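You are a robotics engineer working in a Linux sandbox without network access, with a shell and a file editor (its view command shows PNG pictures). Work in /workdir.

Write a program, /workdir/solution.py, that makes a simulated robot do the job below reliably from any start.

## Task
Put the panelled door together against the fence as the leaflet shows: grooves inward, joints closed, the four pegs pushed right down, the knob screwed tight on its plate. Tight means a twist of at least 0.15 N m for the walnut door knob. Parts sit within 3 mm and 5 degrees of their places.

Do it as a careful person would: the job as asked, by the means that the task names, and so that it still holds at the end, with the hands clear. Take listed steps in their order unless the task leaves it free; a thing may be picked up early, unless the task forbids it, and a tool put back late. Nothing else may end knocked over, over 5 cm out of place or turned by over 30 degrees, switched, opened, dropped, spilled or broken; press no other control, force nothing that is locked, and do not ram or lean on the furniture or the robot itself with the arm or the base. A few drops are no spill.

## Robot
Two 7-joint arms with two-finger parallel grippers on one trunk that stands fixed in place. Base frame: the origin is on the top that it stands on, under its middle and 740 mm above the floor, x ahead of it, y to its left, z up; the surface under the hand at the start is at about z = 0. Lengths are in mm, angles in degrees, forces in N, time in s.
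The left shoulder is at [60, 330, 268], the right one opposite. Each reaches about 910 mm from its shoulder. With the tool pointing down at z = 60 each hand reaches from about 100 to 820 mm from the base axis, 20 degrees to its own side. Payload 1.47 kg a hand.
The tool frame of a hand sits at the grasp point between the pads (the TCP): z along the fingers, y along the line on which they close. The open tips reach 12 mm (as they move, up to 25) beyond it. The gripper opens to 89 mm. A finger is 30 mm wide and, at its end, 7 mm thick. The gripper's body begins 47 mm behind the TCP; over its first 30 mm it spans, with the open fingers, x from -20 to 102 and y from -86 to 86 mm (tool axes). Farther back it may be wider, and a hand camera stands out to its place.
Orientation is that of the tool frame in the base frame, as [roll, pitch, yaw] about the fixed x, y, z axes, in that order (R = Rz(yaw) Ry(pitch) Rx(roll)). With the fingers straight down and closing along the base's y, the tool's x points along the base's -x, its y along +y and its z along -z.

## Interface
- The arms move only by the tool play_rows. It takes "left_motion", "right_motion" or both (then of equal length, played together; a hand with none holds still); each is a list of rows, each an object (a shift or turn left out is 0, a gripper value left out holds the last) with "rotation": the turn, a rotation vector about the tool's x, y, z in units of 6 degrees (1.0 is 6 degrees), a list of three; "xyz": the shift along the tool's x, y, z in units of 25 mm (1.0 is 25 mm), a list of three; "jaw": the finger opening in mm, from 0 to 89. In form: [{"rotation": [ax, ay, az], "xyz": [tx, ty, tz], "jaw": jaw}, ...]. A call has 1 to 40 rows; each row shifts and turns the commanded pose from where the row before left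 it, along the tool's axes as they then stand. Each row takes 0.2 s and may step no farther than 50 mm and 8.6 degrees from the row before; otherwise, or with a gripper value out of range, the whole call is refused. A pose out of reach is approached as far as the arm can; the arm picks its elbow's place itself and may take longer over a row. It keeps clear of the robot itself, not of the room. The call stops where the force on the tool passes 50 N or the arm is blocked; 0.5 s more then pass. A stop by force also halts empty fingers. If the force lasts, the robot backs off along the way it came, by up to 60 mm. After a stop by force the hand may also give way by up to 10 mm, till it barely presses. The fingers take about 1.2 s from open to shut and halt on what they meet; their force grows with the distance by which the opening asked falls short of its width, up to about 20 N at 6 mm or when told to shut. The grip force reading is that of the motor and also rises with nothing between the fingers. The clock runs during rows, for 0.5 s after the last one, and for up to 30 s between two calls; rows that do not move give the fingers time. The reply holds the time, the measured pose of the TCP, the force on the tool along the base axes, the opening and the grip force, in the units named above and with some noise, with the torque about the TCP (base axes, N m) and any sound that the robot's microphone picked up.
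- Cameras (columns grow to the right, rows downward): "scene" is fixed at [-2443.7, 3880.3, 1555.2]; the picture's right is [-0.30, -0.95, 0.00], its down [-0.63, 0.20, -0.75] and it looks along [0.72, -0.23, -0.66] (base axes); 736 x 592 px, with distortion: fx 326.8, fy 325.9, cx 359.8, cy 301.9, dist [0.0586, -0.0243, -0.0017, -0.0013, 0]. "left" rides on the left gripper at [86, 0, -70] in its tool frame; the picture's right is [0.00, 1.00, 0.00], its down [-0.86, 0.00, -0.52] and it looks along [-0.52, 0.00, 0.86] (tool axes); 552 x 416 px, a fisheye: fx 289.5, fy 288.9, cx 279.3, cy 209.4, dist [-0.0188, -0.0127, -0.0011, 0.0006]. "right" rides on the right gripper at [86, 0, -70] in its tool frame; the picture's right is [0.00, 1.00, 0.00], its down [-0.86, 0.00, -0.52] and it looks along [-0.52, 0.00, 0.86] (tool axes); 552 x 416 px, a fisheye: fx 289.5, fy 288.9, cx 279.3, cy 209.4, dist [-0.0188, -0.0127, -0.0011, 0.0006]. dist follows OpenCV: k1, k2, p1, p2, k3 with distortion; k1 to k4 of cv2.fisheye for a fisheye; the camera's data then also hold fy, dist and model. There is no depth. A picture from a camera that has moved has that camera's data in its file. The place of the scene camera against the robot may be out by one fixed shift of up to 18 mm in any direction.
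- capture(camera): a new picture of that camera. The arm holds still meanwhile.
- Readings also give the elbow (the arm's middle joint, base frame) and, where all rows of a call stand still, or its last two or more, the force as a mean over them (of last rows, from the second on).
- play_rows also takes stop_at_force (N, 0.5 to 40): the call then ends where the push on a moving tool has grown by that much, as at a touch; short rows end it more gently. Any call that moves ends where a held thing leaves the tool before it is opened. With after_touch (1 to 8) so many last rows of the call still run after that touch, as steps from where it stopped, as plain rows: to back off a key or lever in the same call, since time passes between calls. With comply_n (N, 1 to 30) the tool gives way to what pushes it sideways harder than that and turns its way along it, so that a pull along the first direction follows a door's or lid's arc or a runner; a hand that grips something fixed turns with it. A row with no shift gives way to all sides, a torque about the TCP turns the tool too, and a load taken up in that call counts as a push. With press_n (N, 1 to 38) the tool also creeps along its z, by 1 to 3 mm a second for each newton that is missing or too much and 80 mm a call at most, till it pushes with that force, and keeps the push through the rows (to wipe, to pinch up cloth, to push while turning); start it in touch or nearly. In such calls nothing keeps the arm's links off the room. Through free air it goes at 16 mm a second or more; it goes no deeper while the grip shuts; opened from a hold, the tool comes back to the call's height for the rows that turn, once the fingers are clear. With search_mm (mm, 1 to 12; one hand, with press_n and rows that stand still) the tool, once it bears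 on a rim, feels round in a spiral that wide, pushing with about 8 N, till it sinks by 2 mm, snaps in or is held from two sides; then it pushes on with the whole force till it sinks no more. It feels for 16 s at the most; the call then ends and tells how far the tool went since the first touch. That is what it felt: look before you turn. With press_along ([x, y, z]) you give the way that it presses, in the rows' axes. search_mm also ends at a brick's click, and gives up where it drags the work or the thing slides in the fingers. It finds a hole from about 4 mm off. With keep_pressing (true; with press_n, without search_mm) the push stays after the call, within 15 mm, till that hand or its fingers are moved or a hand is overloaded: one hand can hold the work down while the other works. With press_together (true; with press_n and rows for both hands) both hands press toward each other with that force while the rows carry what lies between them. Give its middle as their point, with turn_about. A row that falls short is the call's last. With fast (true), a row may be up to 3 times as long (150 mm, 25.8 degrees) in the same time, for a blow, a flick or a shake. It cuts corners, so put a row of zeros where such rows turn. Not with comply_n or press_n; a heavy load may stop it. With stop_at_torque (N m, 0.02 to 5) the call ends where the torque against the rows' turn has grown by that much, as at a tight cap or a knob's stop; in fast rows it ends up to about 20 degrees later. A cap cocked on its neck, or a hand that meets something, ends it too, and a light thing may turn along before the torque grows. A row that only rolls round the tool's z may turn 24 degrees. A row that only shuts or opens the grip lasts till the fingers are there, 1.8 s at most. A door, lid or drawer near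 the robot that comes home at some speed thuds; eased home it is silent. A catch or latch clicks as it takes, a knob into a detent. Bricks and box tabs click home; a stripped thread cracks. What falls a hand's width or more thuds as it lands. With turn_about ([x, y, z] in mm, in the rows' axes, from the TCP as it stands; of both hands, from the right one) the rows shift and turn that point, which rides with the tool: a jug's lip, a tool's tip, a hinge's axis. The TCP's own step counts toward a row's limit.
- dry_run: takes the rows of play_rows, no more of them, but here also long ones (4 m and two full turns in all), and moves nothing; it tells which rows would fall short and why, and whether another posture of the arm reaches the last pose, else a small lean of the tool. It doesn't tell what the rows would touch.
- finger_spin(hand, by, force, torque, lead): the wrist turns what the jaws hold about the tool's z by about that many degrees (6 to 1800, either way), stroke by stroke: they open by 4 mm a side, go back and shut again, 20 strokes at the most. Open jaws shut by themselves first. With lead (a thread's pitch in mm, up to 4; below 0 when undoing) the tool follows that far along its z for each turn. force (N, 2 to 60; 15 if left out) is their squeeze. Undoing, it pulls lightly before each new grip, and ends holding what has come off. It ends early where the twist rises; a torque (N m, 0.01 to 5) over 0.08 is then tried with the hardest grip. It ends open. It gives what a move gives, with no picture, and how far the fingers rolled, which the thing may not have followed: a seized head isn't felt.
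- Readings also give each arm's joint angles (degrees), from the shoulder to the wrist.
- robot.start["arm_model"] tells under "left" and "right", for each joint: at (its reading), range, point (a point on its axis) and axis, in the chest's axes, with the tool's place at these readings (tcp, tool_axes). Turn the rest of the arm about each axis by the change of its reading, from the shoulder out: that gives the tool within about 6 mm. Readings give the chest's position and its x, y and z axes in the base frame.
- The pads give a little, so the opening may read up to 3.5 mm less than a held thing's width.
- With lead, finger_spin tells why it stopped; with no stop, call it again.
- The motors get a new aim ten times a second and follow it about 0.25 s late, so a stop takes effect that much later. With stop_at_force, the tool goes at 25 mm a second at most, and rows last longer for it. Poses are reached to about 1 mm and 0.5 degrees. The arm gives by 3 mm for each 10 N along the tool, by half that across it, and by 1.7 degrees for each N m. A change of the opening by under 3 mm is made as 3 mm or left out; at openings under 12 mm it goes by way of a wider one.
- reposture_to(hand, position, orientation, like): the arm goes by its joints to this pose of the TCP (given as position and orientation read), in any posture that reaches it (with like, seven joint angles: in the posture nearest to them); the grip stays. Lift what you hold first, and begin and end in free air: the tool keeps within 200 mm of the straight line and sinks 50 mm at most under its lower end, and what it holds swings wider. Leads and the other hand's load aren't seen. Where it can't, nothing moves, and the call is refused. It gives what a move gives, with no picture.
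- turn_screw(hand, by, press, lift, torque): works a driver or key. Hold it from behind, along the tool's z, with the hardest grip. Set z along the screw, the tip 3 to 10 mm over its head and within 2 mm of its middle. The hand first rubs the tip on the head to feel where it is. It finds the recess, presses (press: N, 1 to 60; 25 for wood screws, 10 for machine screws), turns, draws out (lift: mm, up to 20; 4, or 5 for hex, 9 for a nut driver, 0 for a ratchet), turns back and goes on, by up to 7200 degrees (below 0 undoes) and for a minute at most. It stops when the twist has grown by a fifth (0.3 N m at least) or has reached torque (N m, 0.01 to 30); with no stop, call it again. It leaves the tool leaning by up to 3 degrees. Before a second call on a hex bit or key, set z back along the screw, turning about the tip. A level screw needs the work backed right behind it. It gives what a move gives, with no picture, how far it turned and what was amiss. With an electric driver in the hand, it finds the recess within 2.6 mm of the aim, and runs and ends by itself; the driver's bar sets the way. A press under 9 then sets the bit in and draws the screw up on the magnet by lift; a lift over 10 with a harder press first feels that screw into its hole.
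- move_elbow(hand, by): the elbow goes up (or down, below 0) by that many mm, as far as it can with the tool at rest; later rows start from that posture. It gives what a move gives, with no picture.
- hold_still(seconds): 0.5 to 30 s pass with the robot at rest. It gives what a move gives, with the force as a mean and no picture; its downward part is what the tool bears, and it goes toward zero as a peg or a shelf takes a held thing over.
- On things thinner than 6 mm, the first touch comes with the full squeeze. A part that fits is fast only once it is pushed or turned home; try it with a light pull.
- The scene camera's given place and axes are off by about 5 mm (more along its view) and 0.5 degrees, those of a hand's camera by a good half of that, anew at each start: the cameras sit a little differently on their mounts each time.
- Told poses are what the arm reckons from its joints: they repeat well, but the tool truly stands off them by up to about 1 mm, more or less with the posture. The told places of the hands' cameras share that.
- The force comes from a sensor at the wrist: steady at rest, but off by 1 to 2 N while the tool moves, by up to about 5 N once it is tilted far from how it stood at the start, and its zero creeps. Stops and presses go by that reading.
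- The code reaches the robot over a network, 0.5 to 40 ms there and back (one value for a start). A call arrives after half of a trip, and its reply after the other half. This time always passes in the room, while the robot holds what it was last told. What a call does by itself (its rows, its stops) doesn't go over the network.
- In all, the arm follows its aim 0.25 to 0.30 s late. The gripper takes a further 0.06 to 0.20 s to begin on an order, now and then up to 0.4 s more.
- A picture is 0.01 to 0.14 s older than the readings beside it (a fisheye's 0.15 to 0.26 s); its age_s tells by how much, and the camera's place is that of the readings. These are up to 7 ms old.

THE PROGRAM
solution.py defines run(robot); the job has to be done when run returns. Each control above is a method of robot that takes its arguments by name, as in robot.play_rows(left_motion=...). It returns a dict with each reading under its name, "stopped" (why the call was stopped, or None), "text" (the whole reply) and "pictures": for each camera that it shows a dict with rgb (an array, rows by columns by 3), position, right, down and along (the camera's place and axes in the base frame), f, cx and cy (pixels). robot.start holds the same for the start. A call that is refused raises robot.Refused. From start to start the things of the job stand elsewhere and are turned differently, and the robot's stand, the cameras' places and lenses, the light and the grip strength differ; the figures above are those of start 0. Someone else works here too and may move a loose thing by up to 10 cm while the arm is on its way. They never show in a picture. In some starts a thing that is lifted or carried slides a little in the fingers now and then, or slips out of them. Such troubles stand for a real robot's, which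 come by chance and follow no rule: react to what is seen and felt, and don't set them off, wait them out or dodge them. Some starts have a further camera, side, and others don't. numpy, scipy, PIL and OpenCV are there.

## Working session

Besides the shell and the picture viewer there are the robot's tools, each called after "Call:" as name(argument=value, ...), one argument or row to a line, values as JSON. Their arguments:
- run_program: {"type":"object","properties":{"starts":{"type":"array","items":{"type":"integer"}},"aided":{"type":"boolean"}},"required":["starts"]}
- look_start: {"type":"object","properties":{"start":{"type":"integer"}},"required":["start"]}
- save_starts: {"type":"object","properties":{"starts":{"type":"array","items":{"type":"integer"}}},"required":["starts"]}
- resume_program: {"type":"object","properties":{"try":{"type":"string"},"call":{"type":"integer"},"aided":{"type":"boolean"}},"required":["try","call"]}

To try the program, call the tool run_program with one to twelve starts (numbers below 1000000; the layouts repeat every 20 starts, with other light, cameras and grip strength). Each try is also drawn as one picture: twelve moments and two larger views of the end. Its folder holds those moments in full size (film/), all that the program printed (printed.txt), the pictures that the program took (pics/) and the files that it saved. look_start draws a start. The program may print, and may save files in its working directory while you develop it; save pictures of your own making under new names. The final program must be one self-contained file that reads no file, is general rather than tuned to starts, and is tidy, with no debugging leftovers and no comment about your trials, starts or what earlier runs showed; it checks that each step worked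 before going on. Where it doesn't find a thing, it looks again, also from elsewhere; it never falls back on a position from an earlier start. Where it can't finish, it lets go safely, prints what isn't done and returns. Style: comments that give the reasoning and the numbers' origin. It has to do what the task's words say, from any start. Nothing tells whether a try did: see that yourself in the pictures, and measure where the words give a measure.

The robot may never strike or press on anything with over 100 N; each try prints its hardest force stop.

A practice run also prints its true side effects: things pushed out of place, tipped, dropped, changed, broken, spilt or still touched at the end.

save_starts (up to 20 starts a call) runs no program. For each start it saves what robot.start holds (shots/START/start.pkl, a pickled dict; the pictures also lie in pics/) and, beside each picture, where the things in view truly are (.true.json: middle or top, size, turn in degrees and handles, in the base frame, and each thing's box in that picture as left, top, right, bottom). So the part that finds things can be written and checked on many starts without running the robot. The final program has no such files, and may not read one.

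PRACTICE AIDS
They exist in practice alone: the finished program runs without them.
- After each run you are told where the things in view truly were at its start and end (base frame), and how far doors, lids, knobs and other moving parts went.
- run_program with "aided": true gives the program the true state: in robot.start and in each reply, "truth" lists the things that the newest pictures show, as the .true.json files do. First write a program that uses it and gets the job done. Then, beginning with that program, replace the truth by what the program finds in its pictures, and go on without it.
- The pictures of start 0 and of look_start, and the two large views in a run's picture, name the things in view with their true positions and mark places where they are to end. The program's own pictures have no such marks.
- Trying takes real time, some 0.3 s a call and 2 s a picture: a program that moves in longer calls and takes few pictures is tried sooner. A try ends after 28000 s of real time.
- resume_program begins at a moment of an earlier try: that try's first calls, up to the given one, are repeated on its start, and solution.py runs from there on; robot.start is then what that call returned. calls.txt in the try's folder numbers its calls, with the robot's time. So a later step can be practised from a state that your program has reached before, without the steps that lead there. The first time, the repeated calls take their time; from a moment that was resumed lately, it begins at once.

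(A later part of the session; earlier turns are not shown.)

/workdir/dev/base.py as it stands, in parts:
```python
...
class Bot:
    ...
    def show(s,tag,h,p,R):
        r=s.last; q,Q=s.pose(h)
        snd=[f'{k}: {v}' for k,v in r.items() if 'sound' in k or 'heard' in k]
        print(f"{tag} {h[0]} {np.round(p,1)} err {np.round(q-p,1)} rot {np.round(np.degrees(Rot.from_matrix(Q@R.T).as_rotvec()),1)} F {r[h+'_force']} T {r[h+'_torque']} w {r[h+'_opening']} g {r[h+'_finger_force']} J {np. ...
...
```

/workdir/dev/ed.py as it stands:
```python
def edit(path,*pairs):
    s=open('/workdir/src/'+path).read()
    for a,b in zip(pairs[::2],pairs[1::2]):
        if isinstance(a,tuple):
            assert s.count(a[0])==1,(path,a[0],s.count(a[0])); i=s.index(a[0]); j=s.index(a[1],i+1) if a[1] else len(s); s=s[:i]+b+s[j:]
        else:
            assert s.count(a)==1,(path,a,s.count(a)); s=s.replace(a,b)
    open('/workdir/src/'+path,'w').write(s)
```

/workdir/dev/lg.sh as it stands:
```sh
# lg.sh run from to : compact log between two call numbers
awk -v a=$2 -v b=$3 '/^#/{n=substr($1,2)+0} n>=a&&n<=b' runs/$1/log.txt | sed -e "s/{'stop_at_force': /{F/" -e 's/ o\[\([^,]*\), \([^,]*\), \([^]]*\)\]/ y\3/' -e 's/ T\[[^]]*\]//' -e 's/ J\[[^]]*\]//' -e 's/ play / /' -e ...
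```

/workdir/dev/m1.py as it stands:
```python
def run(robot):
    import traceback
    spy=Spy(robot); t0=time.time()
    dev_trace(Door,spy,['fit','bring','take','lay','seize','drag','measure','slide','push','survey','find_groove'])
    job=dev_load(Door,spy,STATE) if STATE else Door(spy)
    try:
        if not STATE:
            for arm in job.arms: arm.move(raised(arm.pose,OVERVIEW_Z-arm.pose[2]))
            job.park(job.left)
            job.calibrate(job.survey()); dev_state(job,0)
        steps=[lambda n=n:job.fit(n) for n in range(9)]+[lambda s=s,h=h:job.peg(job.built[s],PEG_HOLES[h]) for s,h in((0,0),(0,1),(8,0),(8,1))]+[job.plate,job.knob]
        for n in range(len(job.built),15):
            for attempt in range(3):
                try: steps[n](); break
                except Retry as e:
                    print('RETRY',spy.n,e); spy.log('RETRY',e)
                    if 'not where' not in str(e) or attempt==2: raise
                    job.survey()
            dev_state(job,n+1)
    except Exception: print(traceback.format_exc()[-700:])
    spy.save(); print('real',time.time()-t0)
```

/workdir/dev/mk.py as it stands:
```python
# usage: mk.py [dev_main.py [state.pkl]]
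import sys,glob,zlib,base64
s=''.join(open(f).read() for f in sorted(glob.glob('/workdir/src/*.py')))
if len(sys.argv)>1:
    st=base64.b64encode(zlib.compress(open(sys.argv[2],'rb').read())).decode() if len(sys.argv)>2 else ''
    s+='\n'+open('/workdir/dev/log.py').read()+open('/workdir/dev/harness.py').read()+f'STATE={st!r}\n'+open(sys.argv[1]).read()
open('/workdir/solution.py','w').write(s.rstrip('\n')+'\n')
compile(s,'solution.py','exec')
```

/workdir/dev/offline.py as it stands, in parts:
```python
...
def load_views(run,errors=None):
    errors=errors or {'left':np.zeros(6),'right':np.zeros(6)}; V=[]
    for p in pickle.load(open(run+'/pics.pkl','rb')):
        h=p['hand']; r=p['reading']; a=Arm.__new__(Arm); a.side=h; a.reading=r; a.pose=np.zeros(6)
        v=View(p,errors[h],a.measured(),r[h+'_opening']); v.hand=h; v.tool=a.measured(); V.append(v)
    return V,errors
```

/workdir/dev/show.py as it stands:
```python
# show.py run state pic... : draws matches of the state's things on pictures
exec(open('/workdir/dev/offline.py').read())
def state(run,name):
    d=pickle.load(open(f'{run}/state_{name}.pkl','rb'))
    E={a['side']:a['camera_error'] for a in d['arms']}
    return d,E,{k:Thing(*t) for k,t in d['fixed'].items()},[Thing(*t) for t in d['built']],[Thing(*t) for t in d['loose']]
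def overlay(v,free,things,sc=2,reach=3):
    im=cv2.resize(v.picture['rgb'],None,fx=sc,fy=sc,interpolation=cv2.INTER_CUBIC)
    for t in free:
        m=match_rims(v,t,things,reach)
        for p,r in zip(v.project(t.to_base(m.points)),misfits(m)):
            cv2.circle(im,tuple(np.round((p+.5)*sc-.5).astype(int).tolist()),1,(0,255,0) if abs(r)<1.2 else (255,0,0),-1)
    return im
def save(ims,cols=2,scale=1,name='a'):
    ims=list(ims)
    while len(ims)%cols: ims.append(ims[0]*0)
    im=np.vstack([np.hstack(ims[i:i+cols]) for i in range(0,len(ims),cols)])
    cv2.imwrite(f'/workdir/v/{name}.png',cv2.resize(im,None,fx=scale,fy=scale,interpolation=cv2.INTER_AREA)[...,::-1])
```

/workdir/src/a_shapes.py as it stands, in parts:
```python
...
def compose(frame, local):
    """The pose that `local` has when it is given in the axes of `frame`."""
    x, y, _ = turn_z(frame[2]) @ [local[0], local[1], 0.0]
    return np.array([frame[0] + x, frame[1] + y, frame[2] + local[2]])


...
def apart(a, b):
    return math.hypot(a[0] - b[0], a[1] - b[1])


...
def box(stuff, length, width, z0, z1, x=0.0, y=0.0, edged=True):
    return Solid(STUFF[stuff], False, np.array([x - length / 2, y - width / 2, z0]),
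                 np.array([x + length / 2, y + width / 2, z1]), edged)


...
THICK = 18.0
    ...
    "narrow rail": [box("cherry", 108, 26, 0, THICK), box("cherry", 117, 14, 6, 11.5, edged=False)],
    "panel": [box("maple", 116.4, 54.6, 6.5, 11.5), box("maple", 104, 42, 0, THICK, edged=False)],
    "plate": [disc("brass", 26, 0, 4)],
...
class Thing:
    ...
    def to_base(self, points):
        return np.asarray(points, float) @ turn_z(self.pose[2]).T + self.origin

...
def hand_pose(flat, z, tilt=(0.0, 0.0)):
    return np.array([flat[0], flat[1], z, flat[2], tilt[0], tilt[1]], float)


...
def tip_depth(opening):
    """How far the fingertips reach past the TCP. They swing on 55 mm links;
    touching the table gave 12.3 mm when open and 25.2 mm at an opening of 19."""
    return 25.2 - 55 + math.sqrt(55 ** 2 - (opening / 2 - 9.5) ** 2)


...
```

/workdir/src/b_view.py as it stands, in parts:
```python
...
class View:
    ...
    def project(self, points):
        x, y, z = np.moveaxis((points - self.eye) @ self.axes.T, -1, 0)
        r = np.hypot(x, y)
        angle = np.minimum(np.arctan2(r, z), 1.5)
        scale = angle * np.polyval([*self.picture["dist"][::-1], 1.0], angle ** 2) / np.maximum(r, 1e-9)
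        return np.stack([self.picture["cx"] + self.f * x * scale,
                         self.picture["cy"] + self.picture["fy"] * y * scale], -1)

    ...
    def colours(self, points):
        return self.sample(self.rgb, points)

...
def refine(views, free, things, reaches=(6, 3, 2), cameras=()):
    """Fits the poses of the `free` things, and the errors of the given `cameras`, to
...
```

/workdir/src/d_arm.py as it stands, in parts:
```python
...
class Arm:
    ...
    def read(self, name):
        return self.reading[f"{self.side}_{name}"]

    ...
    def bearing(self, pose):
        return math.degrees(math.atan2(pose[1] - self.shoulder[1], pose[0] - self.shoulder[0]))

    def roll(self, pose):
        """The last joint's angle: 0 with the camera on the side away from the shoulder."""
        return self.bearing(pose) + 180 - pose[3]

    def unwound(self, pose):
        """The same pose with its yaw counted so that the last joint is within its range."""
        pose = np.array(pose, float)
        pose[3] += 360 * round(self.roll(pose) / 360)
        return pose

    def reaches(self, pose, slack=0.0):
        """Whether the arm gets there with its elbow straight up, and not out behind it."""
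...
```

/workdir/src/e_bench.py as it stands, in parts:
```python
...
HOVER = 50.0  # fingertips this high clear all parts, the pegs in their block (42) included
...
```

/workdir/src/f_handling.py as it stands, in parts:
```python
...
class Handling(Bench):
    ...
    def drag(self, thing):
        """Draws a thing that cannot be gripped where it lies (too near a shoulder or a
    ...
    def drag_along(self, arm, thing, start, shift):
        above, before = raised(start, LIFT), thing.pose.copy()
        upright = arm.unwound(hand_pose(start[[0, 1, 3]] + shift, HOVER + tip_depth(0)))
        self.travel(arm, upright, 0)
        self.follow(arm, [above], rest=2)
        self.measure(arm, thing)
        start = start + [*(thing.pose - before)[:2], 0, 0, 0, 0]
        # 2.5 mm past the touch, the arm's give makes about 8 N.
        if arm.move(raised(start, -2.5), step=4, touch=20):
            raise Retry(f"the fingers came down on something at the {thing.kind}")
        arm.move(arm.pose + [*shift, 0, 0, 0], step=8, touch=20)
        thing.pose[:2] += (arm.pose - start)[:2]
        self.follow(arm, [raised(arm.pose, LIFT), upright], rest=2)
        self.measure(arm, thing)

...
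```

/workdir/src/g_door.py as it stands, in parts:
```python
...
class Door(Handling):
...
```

```bash
cd /workdir; cat > dev/t.py <<'E'
exec(open('/workdir/dev/show.py').read())
d,E,fixed,built,loose=state('runs/009_start0',2)
V,_=load_views('runs/010_start0',E)
print(len(V))
ims=[]
for v in V:
    print(v.tool)
v=V[-1]
im=v.picture['rgb']
p=v.project(np.array([350,112,12.]))
print(p)
x,y=int(p[0]),int(p[1])
c=im[max(y-130,0):y+130,max(x-110,0):x+110]
cv2.imwrite('v/a.png',cv2.resize(c,None,fx=4,fy=4,interpolation=cv2.INTER_CUBIC)[...,::-1])
E
python3 dev/t.py; bash dev/lg.sh 010_start0 0 30 x
```

```text
20
[ 183.5  -111.8    71.2  -153.4     0.27    0.13]
[ 337.4   86.8   70.2 -180.     0.1   -0. ]
[ 361.6   87.2   94.8 -180.     0.2   -0. ]
[ 371.1  111.3   95.7 -180.    -0.1   -0. ]
[ 399.8 -169.6  319.7 -179.9    0.2    0. ]
[ 390.8  -399.9   319.6  -170.2    -0.12    0.08]
[ 410.5  -399.9   319.9   -80.1    -0.02    0.1 ]
[ 390.2   40.4  320.2 -179.9    0.1    0.1]
[ 320.7  -100.2   319.8   100.2     0.15   -0.28]
[ 389.9  330.2  319.9 -179.8    0.1   -0.1]
[420.4  379.7  319.6   70.    -0.03   0.22]
[ 369.5  111.4   94.8 -179.8   -0.1    0.2]
[ 400.  -170.7  319.6 -179.9    0.1   -0.1]
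[ 390.3  -399.9   321.2  -169.9    -0.02    0.1 ]
[ 411.2  -399.1   319.6   -79.8    -0.15    0.28]
[ 390.7   40.6  319.7 -179.9    0.     0. ]
[320.1  -99.8  319.    99.9   -0.2   -0.03]
[390.4 330.3 319.8 179.9   0.1  -0. ]
[420.3  380.5  320.3   70.2   -0.03   0.22]
[370.7 111.   95.1 179.8   0.    0.1]
[273.7 230.9]
> fit 2
> bring panel[ 184.2 -111.8 26.7] ..
> take panel[ 184.2 -111.8 26.7] G(right,0.0,180)
#1 r t250.6 p[183.5,-111.8,71.2] y26.6 F[0.5,0.4,0.1] w65.2 g0.0 
#2 cap right -> pic 0
< panel[ 184.6 -111.8 26.6]
> seize panel[ 184.6 -111.8 26.6] G(right,0.0,180)
#3 r {F8.0} t253.4 p[185.4,-111.4,24.2] y26.6 F[0.6,0.0,0.0] w65.2 g0.1 
#4 r t255.1 p[185.2,-111.4,24.3] y26.7 F[0.7,-0.2,0.0] w54.8 g19.2 
#5 r t256.0 p[184.7,-111.8,56.0] y26.7 F[0.7,0.1,-0.7] w54.8 g19.3 
> lay panel[ 184.2 -112. 26.7] G(right,0.7,180) panel[336.6 87. 0. ]
#6 r t258.6 p[337.8,87.2,57.3] y0.3 F[0.4,0.0,-0.9] w54.8 g20.1 
#7 r {F10.0} t260.6 p[337.7,87.5,24.3] y0.0 F[0.9,0.2,0.3] w54.8 g19.9 
#8 r t261.7 p[337.7,87.5,24.2] y0.0 F[0.4,0.0,-0.1] w66.0 g0.0 
#9 r t263.1 p[337.4,86.8,70.2] y0.0 F[0.5,-0.1,0.2] w66.0 g0.0 
#10 cap right -> pic 1
< panel[336.6 87.2 -0. ]
#11 r t264.8 p[361.6,87.2,94.8] y0.0 F[0.7,0.0,-0.1] w60.0 g0.0 
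#12 cap right -> pic 2
< panel[336.5 87.3 0. ]
 off 2 panel [-14.12 -24.49 -0.02] built [[-0.5,0.0,0.0],[-0.4,0.3,0.0]]
> slide 2 panel[336.5 87.3 0. ] ..
> seize panel[336.5 87.3 0. ] G(right,-0.0,180) Hold(width=55,tips=2.5,offsets=(0,18,-18,35,-35))
#13 r t266.6 p[336.3,87.5,72.0] y0.0 F[0.9,0.2,-0.3] w65.2 g0.2 
#14 r {F8.0} t269.3 p[336.3,87.3,24.1] y0.0 F[0.5,0.0,0.0] w65.2 g0.1 
#15 r t271.2 p[336.3,87.3,24.4] y0.0 F[0.6,0.1,0.3] w54.8 g19.3 
#16 r {F10.0} t273.6 p[350.5,87.5,24.6] y0.0 F[0.4,0.4,-0.2] w54.8 g19.7 
#17 r t274.5 p[350.5,87.5,24.5] y0.0 F[0.5,0.1,-0.2] w62.0 g0.0 
#18 r t275.9 p[350.8,87.4,71.2] y0.0 F[0.7,0.1,-0.4] w62.0 g0.1 
> push [350.67 59.91 90.03] 24.348034541250023 10 50
#19 r t279.5 p[350.7,41.2,72.8] y89.8 F[0.6,0.1,-0.1] w50.0 g0.0 
#20 r {F8.0} t282.0 p[350.4,41.0,26.4] y89.8 F[0.9,0.2,0.0] w50.0 g0.0 
#21 r {F10.0} t286.8 p[350.4,69.2,25.8] y89.8 F[0.7,0.0,0.0] w50.0 g0.0 
#22 r t288.7 p[350.7,40.9,72.8] y90.3 F[0.7,0.1,0.2] w50.0 g0.0 
#23 r t292.4 p[371.1,111.3,95.7] y0.0 F[1.0,0.3,0.0] w60.0 g0.1 
#24 cap right -> pic 3
RETRY the panel is not where it was
> survey
#25 r t294.9 p[387.9,-242.2,94.5] y14.9 F[1.1,0.1,-0.1] w60.0 g0.1 
#26 r t297.0 p[388.2,-242.6,319.3] y14.9 F[1.1,0.1,-0.3] w60.0 g0.1 
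#27 r t298.4 p[399.8,-169.6,319.7] y0.1 F[1.0,-0.3,-0.2] w88.8 g0.0 
#28 cap right -> pic 4
#29 r t300.6 p[390.8,-399.9,319.6] y9.8 F[0.9,0.4,-0.1] w88.8 g0.0 
#30 cap right -> pic 5
```

View /workdir/v/a.png

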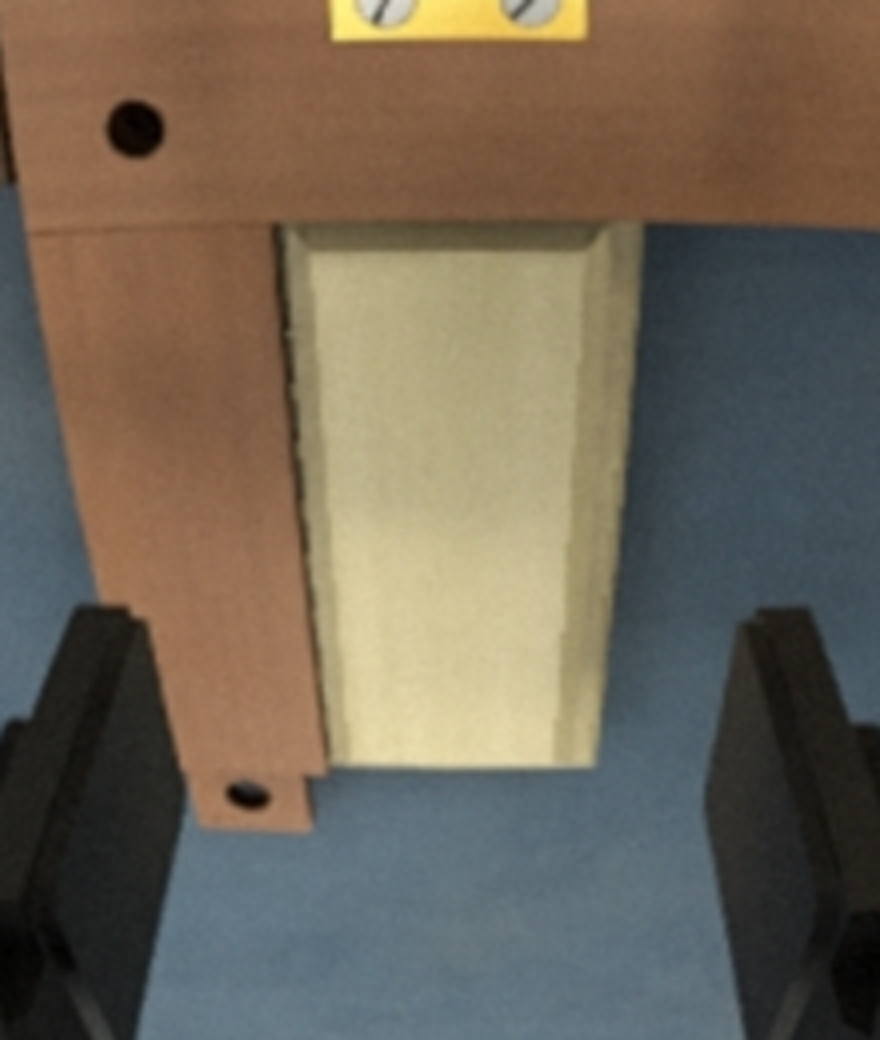

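```bash
cd /workdir; cat > dev/t.py <<'E'
exec(open('/workdir/dev/show.py').read())
d,E,fixed,built,loose=state('runs/009_start0',2)
V,_=load_views('runs/010_start0',E)
ims=[]
for i,pose in ((0,[184.6,-111.8,26.6]),(1,[336.6,87.2,0]),(2,[336.6,87.2,0]),(3,[350.4,112,0])):
  v=V[i]; t=Thing('panel',pose)
  row=[]
  for z in (18,):
    g=np.stack(np.meshgrid(np.arange(-70,70,.15),np.arange(-36,36,.15),indexing='xy'),-1)
    P=t.to_base(np.dstack([g,np.full(g.shape[:2],z)]))
    im=np.nan_to_num(v.colours(P)).clip(0,255).astype(np.uint8).copy()
    for x in range(-60,61,10): cv2.line(im,(int((x+70)/.15),0),(int((x+70)/.15),20),(255,255,255),1); cv2.line(im,(int((x+70)/.15),230),(int((x+70)/.15),250),(255,0,0),1)
    for y in range(-30,31,10): cv2.line(im,(456,int((y+36)/.15)),(476,int((y+36)/.15)),(255,0,0),1)
    ims.append(im)
save(ims,2,0.8)
E
python3 dev/t.py
```

```text
(no output)
```

View /workdir/v/a.png

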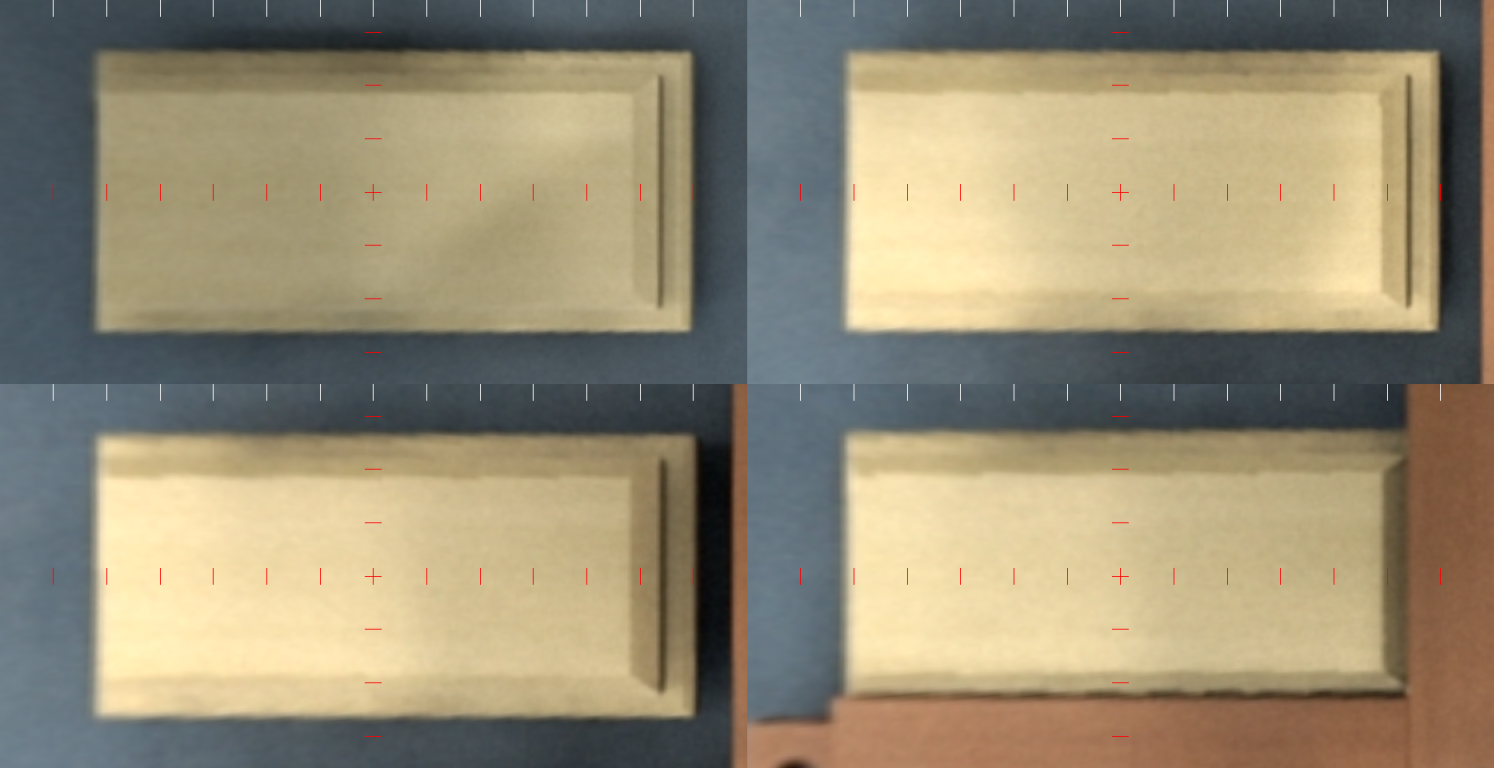

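```bash
cd /workdir; python3 - <<'E'
exec(open('dev/ed.py').read())
edit('a_shapes.py','box("maple", 104, 42, 0, THICK, edged=False)','box("maple", 98, 38, 0, THICK, edged=False)')
E
cat > dev/t.py <<'E'
exec(open('/workdir/dev/show.py').read())
d,E,fixed,built,loose=state('runs/009_start0',2)
V,_=load_views('runs/010_start0',E)
for i in (3,11,19):
  t=Thing('panel',[350.4,112,0]); 
  print(refine([V[i]],[t,*built],[t,*built,*fixed.values()],(7,3,2)),t.pose,[b.pose for b in built])
E
python3 dev/t.py; python3 dev/mk.py dev/m1.py runs/009_start0/state_2.pkl
```

```text
[np.float64(1.0), np.float64(0.811965811965812), np.float64(1.0)] [350.19 111.16  -0.35] [array([422.16,  39.67,  90.  ]), array([350.76, 152.76, 179.98])]
[np.float64(1.0), np.float64(0.811965811965812), np.float64(1.0)] [350.26 111.01  -0.35] [array([422.38,  39.51,  89.98]), array([350.82, 152.64, 179.98])]
[np.float64(1.0), np.float64(0.8050847457627118), np.float64(1.0)] [350.11 110.91  -0.35] [array([422.32,  39.48,  89.98]), array([350.71, 152.57, 180.01])]
```

Call:
resume_program(
  try="runs/009_start0",
  call=129,
  aided=true,
)

```text
start 0: the program ran to its end; ended at 537 s after 150 calls; force stops 0; side effects: none; picture: runs/011_start0/film.png
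truly, at the start (base frame, mm): hinge stile middle [349.0, 282.0, 9.0], turned -10.0 degrees; knob stile middle [137.0, 156.0, 14.0], turned -160.0 degrees; end rail middle [183.0, 472.0, 9.0], turned -140.0 degrees; narrow rail middle [490.0, -368.0, 9.0], turned 108.0 degrees; end rail middle [575.0, 480.0, 9.0], turned 53.0 degrees; narrow rail middle [376.0, 63.0, 9.0], turned 4.0 degrees; maple panel middle [184.0, -112.0, 9.0], turned 27.0 degrees; maple panel middle [192.0, -272.0, 9.0], turned -144.0 degrees; maple panel middle [341.0, -458.0, 9.0], turned -18.0 degrees; walnut peg middle [408.0, 437.0, 23.0], turned -90.0 degrees; walnut peg middle [452.0, 437.0, 23.0], turned -90.0 degrees; walnut peg middle [408.0, 393.0, 23.0], turned -90.0 degrees; walnut peg middle [452.0, 393.0, 23.0], turned -90.0 degrees; brass knob plate middle [375.0, -360.0, 12.0], turned -90.0 degrees; walnut door knob middle [288.0, -202.0, 14.0], turned -89.0 degrees; door leaflet middle [583.0, 0.0, 133.0], turned -90.0 degrees
truly, at the end (base frame, mm): hinge stile middle [422.0, 40.0, 9.0], turned 90.0 degrees; knob stile middle [351.0, 280.0, 14.0], turned 0.0 degrees; end rail middle [183.0, 472.0, 9.0], turned -140.0 degrees; narrow rail middle [350.0, 5.0, 9.0], turned 0.0 degrees; end rail middle [350.0, 153.0, 9.0], turned -180.0 degrees; narrow rail middle [350.0, 77.0, 9.0], turned 0.0 degrees; maple panel middle [351.0, 112.0, 9.0], turned 0.0 degrees; maple panel middle [351.0, 40.0, 9.0], turned 180.0 degrees; maple panel middle [351.0, -31.0, 9.0], turned 0.0 degrees; walnut peg middle [408.0, 437.0, 23.0], turned -90.0 degrees; walnut peg middle [452.0, 437.0, 23.0], turned -90.0 degrees; walnut peg middle [408.0, 393.0, 23.0], turned -90.0 degrees; walnut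 peg middle [452.0, 393.0, 23.0], turned -90.0 degrees; brass knob plate middle [375.0, -360.0, 12.0], turned -90.0 degrees; walnut door knob middle [288.0, -202.0, 14.0], turned -89.0 degrees; door leaflet middle [583.0, 0.0, 133.0], turned -90.0 degrees
RETRY 150 no clear way for the hand
self,*a,**k)
  File "solution.py", line 990, in bring
    self.lay(thing, *self.fetch(thing, goals, keep_off))
                     ~~~~~~~~~~^^^^^^^^^^^^^^^^^^^^^^^^
  File "solution.py", line 981, in fetch
    self.drag(thing)
    ~~~~~~~~~^^^^^^^
  File "solution.py", line 1409, in g
    r=f(self,*a,**k)
  File "solution.py", line 1079, in drag
    return self.drag_along(arm, thing, start, shift)
           ~~~~~~~~~~~~~~~^^^^^^^^^^^^^^^^^^^^^^^^^^
  File "solution.py", line 1085, in drag_along
    self.travel(arm, upright, 0)
    ~~~~~~~~~~~^^^^^^^^^^^^^^^^^
  File "solution.py", line 764, in travel
    raise Retry("no clear way for the hand")
<run_path>.Retry: no clear way for the hand

real 303.7762360572815
```

```bash
cd /workdir; grep -n "off \|===\|groove" runs/011_start0/log.txt | cut -c1-200; bash dev/lg.sh 011_start0 136 150
```

```text
24:  off 2 panel [-14.37 -24.22   0.1 ] built [[-0.6, 0.0, 0.0], [-0.4, 0.3, 0.0]]
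42:  off 2 panel [ 0.3  -0.06 -0.09] built [[-0.5, 0.0, -0.0], [-0.0, 0.2, 0.0]]
43:=== state 3 after call 24
67:  off 3 narrow rail [-13.34 -24.66  -0.3 ] built [[-0.5, -0.0, -0.0], [-0.5, 0.5, 0.1], [0.2, -0.2, -0.2]]
85:  off 3 narrow rail [-0.59  0.78 -0.23] built [[-0.3, -0.0, -0.0], [-0.5, 0.4, 0.1], [0.2, -0.4, -0.2]]
86:=== state 4 after call 48
118:  off 4 panel [-16.23 -24.82  -0.37] built [[-0.2, -0.0, 0.1], [0.1, 0.4, 0.1], [0.2, -0.3, -0.2], [-0.6, 0.8, -0.2]]
136:  off 4 panel [-1.6  -0.88 -0.17] built [[-0.7, -0.0, -0.1], [-0.5, 0.3, 0.0], [0.2, -0.2, -0.2], [-0.6, 0.9, -0.2]]
146:  off 4 panel [ 0.56 -0.59 -0.15] built [[-0.4, 0.0, -0.0], [-0.3, 0.5, -0.0], [0.2, -0.2, -0.2], [-0.6, 0.9, -0.2]]
147:=== state 5 after call 86
173:  off 5 narrow rail [-14.25 -25.71   0.11] built [[-0.4, 0.0, 0.0], [0.1, 0.5, 0.2], [0.2, -0.6, -0.2], [-0.2, 0.6, -0.3], [0.4, -1.1, -0.2]]
191:  off 5 narrow rail [-0.19  0.37 -0.38] built [[-0.5, 0.0, -0.0], [-0.5, 0.5, 0.1], [0.2, -0.3, -0.2], [-0.2, 0.9, -0.3], [0.4, -0.8, -0.2]]
192:=== state 6 after call 112
218:  off 6 panel [-12.96 -25.28  -0.34] built [[-1.0, 0.0, 0.0], [-0.3, 0.3, 0.3], [0.2, -0.4, -0.2], [-0.6, 0.5, -0.4], [0.4, -0.9, -0.2], [-0.2, 0.2, -0.4]]
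236:  off 6 panel [-4.93  0.8  -0.13] built [[-0.8, -0.0, 0.0], [-0.6, 0.8, 0.2], [0.2, -0.8, -0.2], [-0.9, 0.8, -0.3], [0.4, -1.3, -0.2], [-0.2, -0.1, -0.4]]
246:  off 6 panel [-0.14  0.72 -0.02] built [[-0.8, 0.0, -0.0], [-1.1, 0.8, 0.2], [0.2, -0.3, -0.2], [-0.9, 0.9, -0.4], [0.4, -0.8, -0.2], [-0.2, 0.4, -0.4]]
247:=== state 7 after call 144
249:> find_groove end rail[182.3 473.3  40.4]
250:  groove {}
255:  groove {-1: np.float32(0.6256341)}
#136 r t508.8 p[350.5,-103.7,73.0] y90.0 F[1.4,0.6,-0.1] w50.0 g0.0 e[88,-304,563] 
#137 r t512.5 p[370.4,-32.4,95.1] y0.1 F[1.1,0.4,0.1] w60.0 g0.1 e[118,-281,556] 
#138 cap right -> pic 20
< panel[345.7 -31.3 179.9]
 off 6 panel [-4.93 0.8 -0.13] built [[-0.8,-0.0,0.0],[-0.6,0.8,0.2],[0.2,-0.8,-0.2],[-0.9,0.8,-0.3],[0.4,-1.3,-0.2],[-0.2,-0.1,-0.4]]
> push [287.24 -31.3 0.03] 4.926807159230464 10 30
#139 r t514.8 p[268.6,-31.2,74.3] y0.1 F[1.3,0.3,0.1] w30.0 g0.0 e[74,-297,563] 
#140 r {F8.0} t517.4 p[268.5,-31.0,27.3] y0.0 F[1.0,0.5,0.2] w30.0 g0.0 e[112,-270,555] 
#141 r {F10.0} t519.5 p[277.3,-31.1,28.4] y0.1 F[-1.1,0.7,0.7] w30.0 g0.1 e[116,-271,554] 
#142 r t521.2 p[268.7,-31.3,75.0] y0.1 F[1.2,0.5,0.1] w30.0 g0.0 e[74,-299,564] 
#143 r t523.3 p[370.6,-31.0,94.9] y0.1 F[1.0,0.5,0.1] w60.0 g0.1 e[119,-281,556] 
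#144 cap right -> pic 21
< panel[350.5 -31.8 180. ]
 off 6 panel [-0.14 0.72 -0.02] built [[-0.8,0.0,-0.0],[-1.1,0.8,0.2],[0.2,-0.3,-0.2],[-0.9,0.9,-0.4],[0.4,-0.8,-0.2],[-0.2,0.4,-0.4]]
=== state 7 after call 144
> fit 7
> find_groove end rail[182.3 473.3 40.4]
 groove {}
#145 r t527.0 p[189.5,351.8,72.0] y10.2 F[1.5,0.9,0.1] w88.8 g0.1 e[136,-65,380] 
#146 cap right -> pic 22
< end rail[183. 473.6 40.2]
 groove {-1: np.float32(0.6256341)}
> bring end rail[183. 473.6 220.2] ..
> drag end rail[183. 473.6 220.2]
#147 r t530.0 p[331.2,-73.5,72.3] y13.1 F[1.2,1.0,0.3] w88.8 g0.1 e[90,-298,562] 
#148 r t533.2 p[387.1,-242.3,320.1] y14.9 F[1.3,0.5,0.0] w88.8 g0.1 e[-24,-357,552] 
#149 r t535.1 p[387.7,-418.6,429.8] y-15.0 F[0.9,0.5,0.2] w88.8 g0.0 e[-11,-346,556] 
#150 l t537.1 p[388.4,241.5,319.8] y-15.0 F[0.4,-0.1,0.2] w66.0 g0.1 e[-31,316,550] 
RETRY no clear way for the hand
```

```bash
cd /workdir; cat dev/kin.py; cat >> dev/show.py <<'E'
class Dummy:
    def __init__(s): s.n=0; s.start={'right_position':0}; s.Refused=KeyError
    def log(s,*a): print(*a)
def job_of(run,name):
    d=pickle.load(open(f'{run}/state_{name}.pkl','rb')); job=Door.__new__(Door); job.robot=Dummy(); arms=[]
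    for a in d.pop('arms'):
        arm=Arm.__new__(Arm); arm.__dict__.update(a); arm.robot=job.robot; arm.reading={f'{arm.side}_opening':arm.jaw}; arms.append(arm)
    job.__dict__.update(d); job.arms=job.right,job.left=tuple(arms); job.held=None
    job.working={'right':arms[0],'left':arms[1],None:None}[d['working']]
    job.fixed={k:Thing(*t) for k,t in d['fixed'].items()}; job.built=[Thing(*t) for t in d['built']]; job.loose=[Thing(*t) for t in d['loose']]
    return job
E
cat > dev/t.py <<'E'
exec(open('/workdir/dev/show.py').read())
job=job_of('runs/011_start0',7)
rail=[t for t in job.loose if t.kind=='end rail'][0]
job.drag_along=lambda arm,thing,start,shift:print(arm.side,start,shift,arm.reaches(arm.unwound(hand_pose(start[[0, 1, 3]] + shift, HOVER + tip_depth(0)))),arm.roll(start))
t=time.time(); job.drag(rail); print(time.time()-t)
a=job.left
for z in (25,50,75,100):
  print(z,[r for r in range(100,300,2) if a.reaches(a.unwound(hand_pose([60+r,330,180],z)))][:1])
E
python3 dev/t.py
```

```text
class Kin:
    def __init__(s,start,h):
        m=start['arm_model'][h]; c=np.array(start['chest position']); A=np.array(start['chest axes']).T
        s.at=np.array(m['at']); s.rng=np.array(m['range'])
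        s.pt=np.array(m['point'])@A.T+c; s.ax=np.array(m['axis'])@A.T; s.ax/=np.linalg.norm(s.ax,axis=1)[:,None]
        s.tcp=A@np.array(m['tcp'])+c; s.R=A@np.array(m['tool_axes']).T
    def fk(s,q):
        R=np.eye(3); t=np.zeros(3); P=[];A=[]
        for i in range(7):
            P.append(R@s.pt[i]+t); A.append(R@s.ax[i])
            Q=Rot.from_rotvec(s.ax[i]*np.radians(q[i]-s.at[i])).as_matrix()
            t=t+R@(s.pt[i]-Q@s.pt[i]); R=R@Q
        return R@s.tcp+t,R@s.R,np.array(P),np.array(A)
    def ik(s,p,R,q0,fix=2):
        q=np.array(q0,float); free=[i for i in range(7) if i!=fix]
        for it in range(100):
            t,Q,P,A=s.fk(q)
            e=np.r_[(p-t)/300,Rot.from_matrix(R@Q.T).as_rotvec()]
            if np.abs(e).max()<1e-4: break
            J=np.vstack([np.cross(A,t-P).T/300,A.T])[:,free]
            d=J.T@np.linalg.solve(J@J.T+1e-3*np.eye(6),e)
            q[free]+=np.degrees(d*min(1,0.3/np.abs(d).max()))
        q=(q+180)%360-180
        return q,np.abs(e).max()<2e-3
    def planar(s,p,R):
        az=np.degrees(np.arctan2(p[1]-s.pt[0][1],p[0]-s.pt[0][0]))*np.sign(s.ax[0][2])
        q=np.array([az,0,0,110,0,70,0.]); Q=s.fk(q)[1]
        q[6]=np.degrees(Rot.from_matrix(R@Q.T).as_rotvec()@s.fk(q)[3][6])
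        return s.ik(np.array(p,float),R,q)
left [182.02 472.97  43.35 139.54 -11.41   9.73] [17.32 10.    0.  ] False 90.00000000000003
0.08739757537841797
25 [234]
50 [230]
75 [224]
100 [212]
```

```bash
cd /workdir; python3 - <<'E'
exec(open('dev/ed.py').read())
edit('f_handling.py','''        upright = arm.unwound(hand_pose(start[[0, 1, 3]] + shift, HOVER + tip_depth(0)))
''','''        # The hand takes its lean on the way in from where it can still stand upright.
        out = compose([*arm.shoulder[:2], arm.bearing(start)], [max(apart(start, arm.shoulder), 250), 0, 0])
        upright = hand_pose([*out[:2], start[3]], HOVER + tip_depth(0))
''')
E
python3 dev/mk.py dev/m1.py runs/011_start0/state_7.pkl
```

```text
(no output)
```

Call:
resume_program(
  try="runs/011_start0",
  call=273,
  aided=true,
)

```text
start 0: the program ran to its end; ended at 994 s after 181 calls; force stops 0; side effects: none; picture: runs/012_start0/film.png
truly, at the start (base frame, mm): hinge stile middle [349.0, 282.0, 9.0], turned -10.0 degrees; knob stile middle [137.0, 156.0, 14.0], turned -160.0 degrees; end rail middle [183.0, 472.0, 9.0], turned -140.0 degrees; narrow rail middle [490.0, -368.0, 9.0], turned 108.0 degrees; end rail middle [575.0, 480.0, 9.0], turned 53.0 degrees; narrow rail middle [376.0, 63.0, 9.0], turned 4.0 degrees; maple panel middle [184.0, -112.0, 9.0], turned 27.0 degrees; maple panel middle [192.0, -272.0, 9.0], turned -144.0 degrees; maple panel middle [341.0, -458.0, 9.0], turned -18.0 degrees; walnut peg middle [408.0, 437.0, 23.0], turned -90.0 degrees; walnut peg middle [452.0, 437.0, 23.0], turned -90.0 degrees; walnut peg middle [408.0, 393.0, 23.0], turned -90.0 degrees; walnut peg middle [452.0, 393.0, 23.0], turned -90.0 degrees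; brass knob plate middle [375.0, -360.0, 12.0], turned -90.0 degrees; walnut door knob middle [288.0, -202.0, 14.0], turned -89.0 degrees; door leaflet middle [583.0, 0.0, 133.0], turned -90.0 degrees
truly, at the end (base frame, mm): hinge stile middle [417.0, 40.0, 9.0], turned 90.0 degrees; knob stile middle [271.0, 42.0, 14.0], turned -90.0 degrees; end rail middle [345.0, -72.0, 9.0], turned -1.0 degrees; narrow rail middle [344.0, 4.0, 9.0], turned 0.0 degrees; end rail middle [344.0, 154.0, 9.0], turned 179.0 degrees; narrow rail middle [345.0, 75.0, 9.0], turned 0.0 degrees; maple panel middle [346.0, 111.0, 9.0], turned 0.0 degrees; maple panel middle [344.0, 40.0, 9.0], turned 180.0 degrees; maple panel middle [344.0, -31.0, 9.0], turned 0.0 degrees; walnut peg middle [413.0, 153.0, 19.0], turned -135.0 degrees; walnut peg middle [276.0, -72.0, 19.0], turned -75.0 degrees; walnut peg middle [412.0, -73.0, 19.0], turned -167.0 degrees; walnut peg middle [275.0, 155.0, 19.0], turned -105.0 degrees; brass knob plate middle [285.0, 47.0, 20.0], turned -85.0 degrees; walnut door knob middle [268.0, 42.0, 36.0], turned -24.0 degrees; door leaflet middle [583.0, 0.0, 133.0], turned -90.0 degrees
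clock: 896.7
left_position: [388.8, 416.7, 431.0]
left_orientation: [-179.8, 0.3, 14.7]
left_force: [0.8, 0.2, 0.2]
left_mean force: [0.82, 0.22, 0.1]
left_torque: [0.01, 0.13, -0.01]
left_opening: 0.0
left_finger_force: 16.8
left_joint angles: [-4.4, -22.9, -7.3, 105.5, -3.0, 97.6, 3.2]
left_elbow: [-7.0, 331.9, 557.9]
right_position: [268.2, 40.7, 60.9]
right_orientation: [179.2, -0.5, -89.8]
ri
clock: 957.7
left_position: [388.8, 416.7, 431.0]
left_orientation: [-179.8, 0.3, 14.7]
left_force: [0.8, 0.1, 0.0]
left_mean force: [0.7, 0.06, -0.03]
left_torque: [0.02, 0.11, -0.01]
left_opening: 0.0
left_finger_force: 16.6
left_joint angles: [-4.4, -22.9, -7.3, 105.5, -3.0, 97.6, 3.2]
left_elbow: [-7.0, 331.9, 557.9]
right_position: [268.2, 40.7, 58.6]
right_orientation: [179.4, -0.8, -90.1]
r
clock: 991.8
left_position: [388.8, 416.7, 431.0]
left_orientation: [-179.8, 0.3, 14.7]
left_force: [0.6, 0.0, -0.1]
left_mean force: [0.63, 0.0, -0.04]
left_torque: [0.03, 0.08, -0.01]
left_opening: 0.0
left_finger_force: 16.5
left_joint angles: [-4.4, -22.9, -7.3, 105.5, -3.0, 97.6, 3.2]
left_elbow: [-7.0, 331.9, 557.9]
right_position: [268.2, 40.1, 57.7]
right_orientation: [-179.5, 1.1, 72.6]
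r
real 700.5980095863342
```

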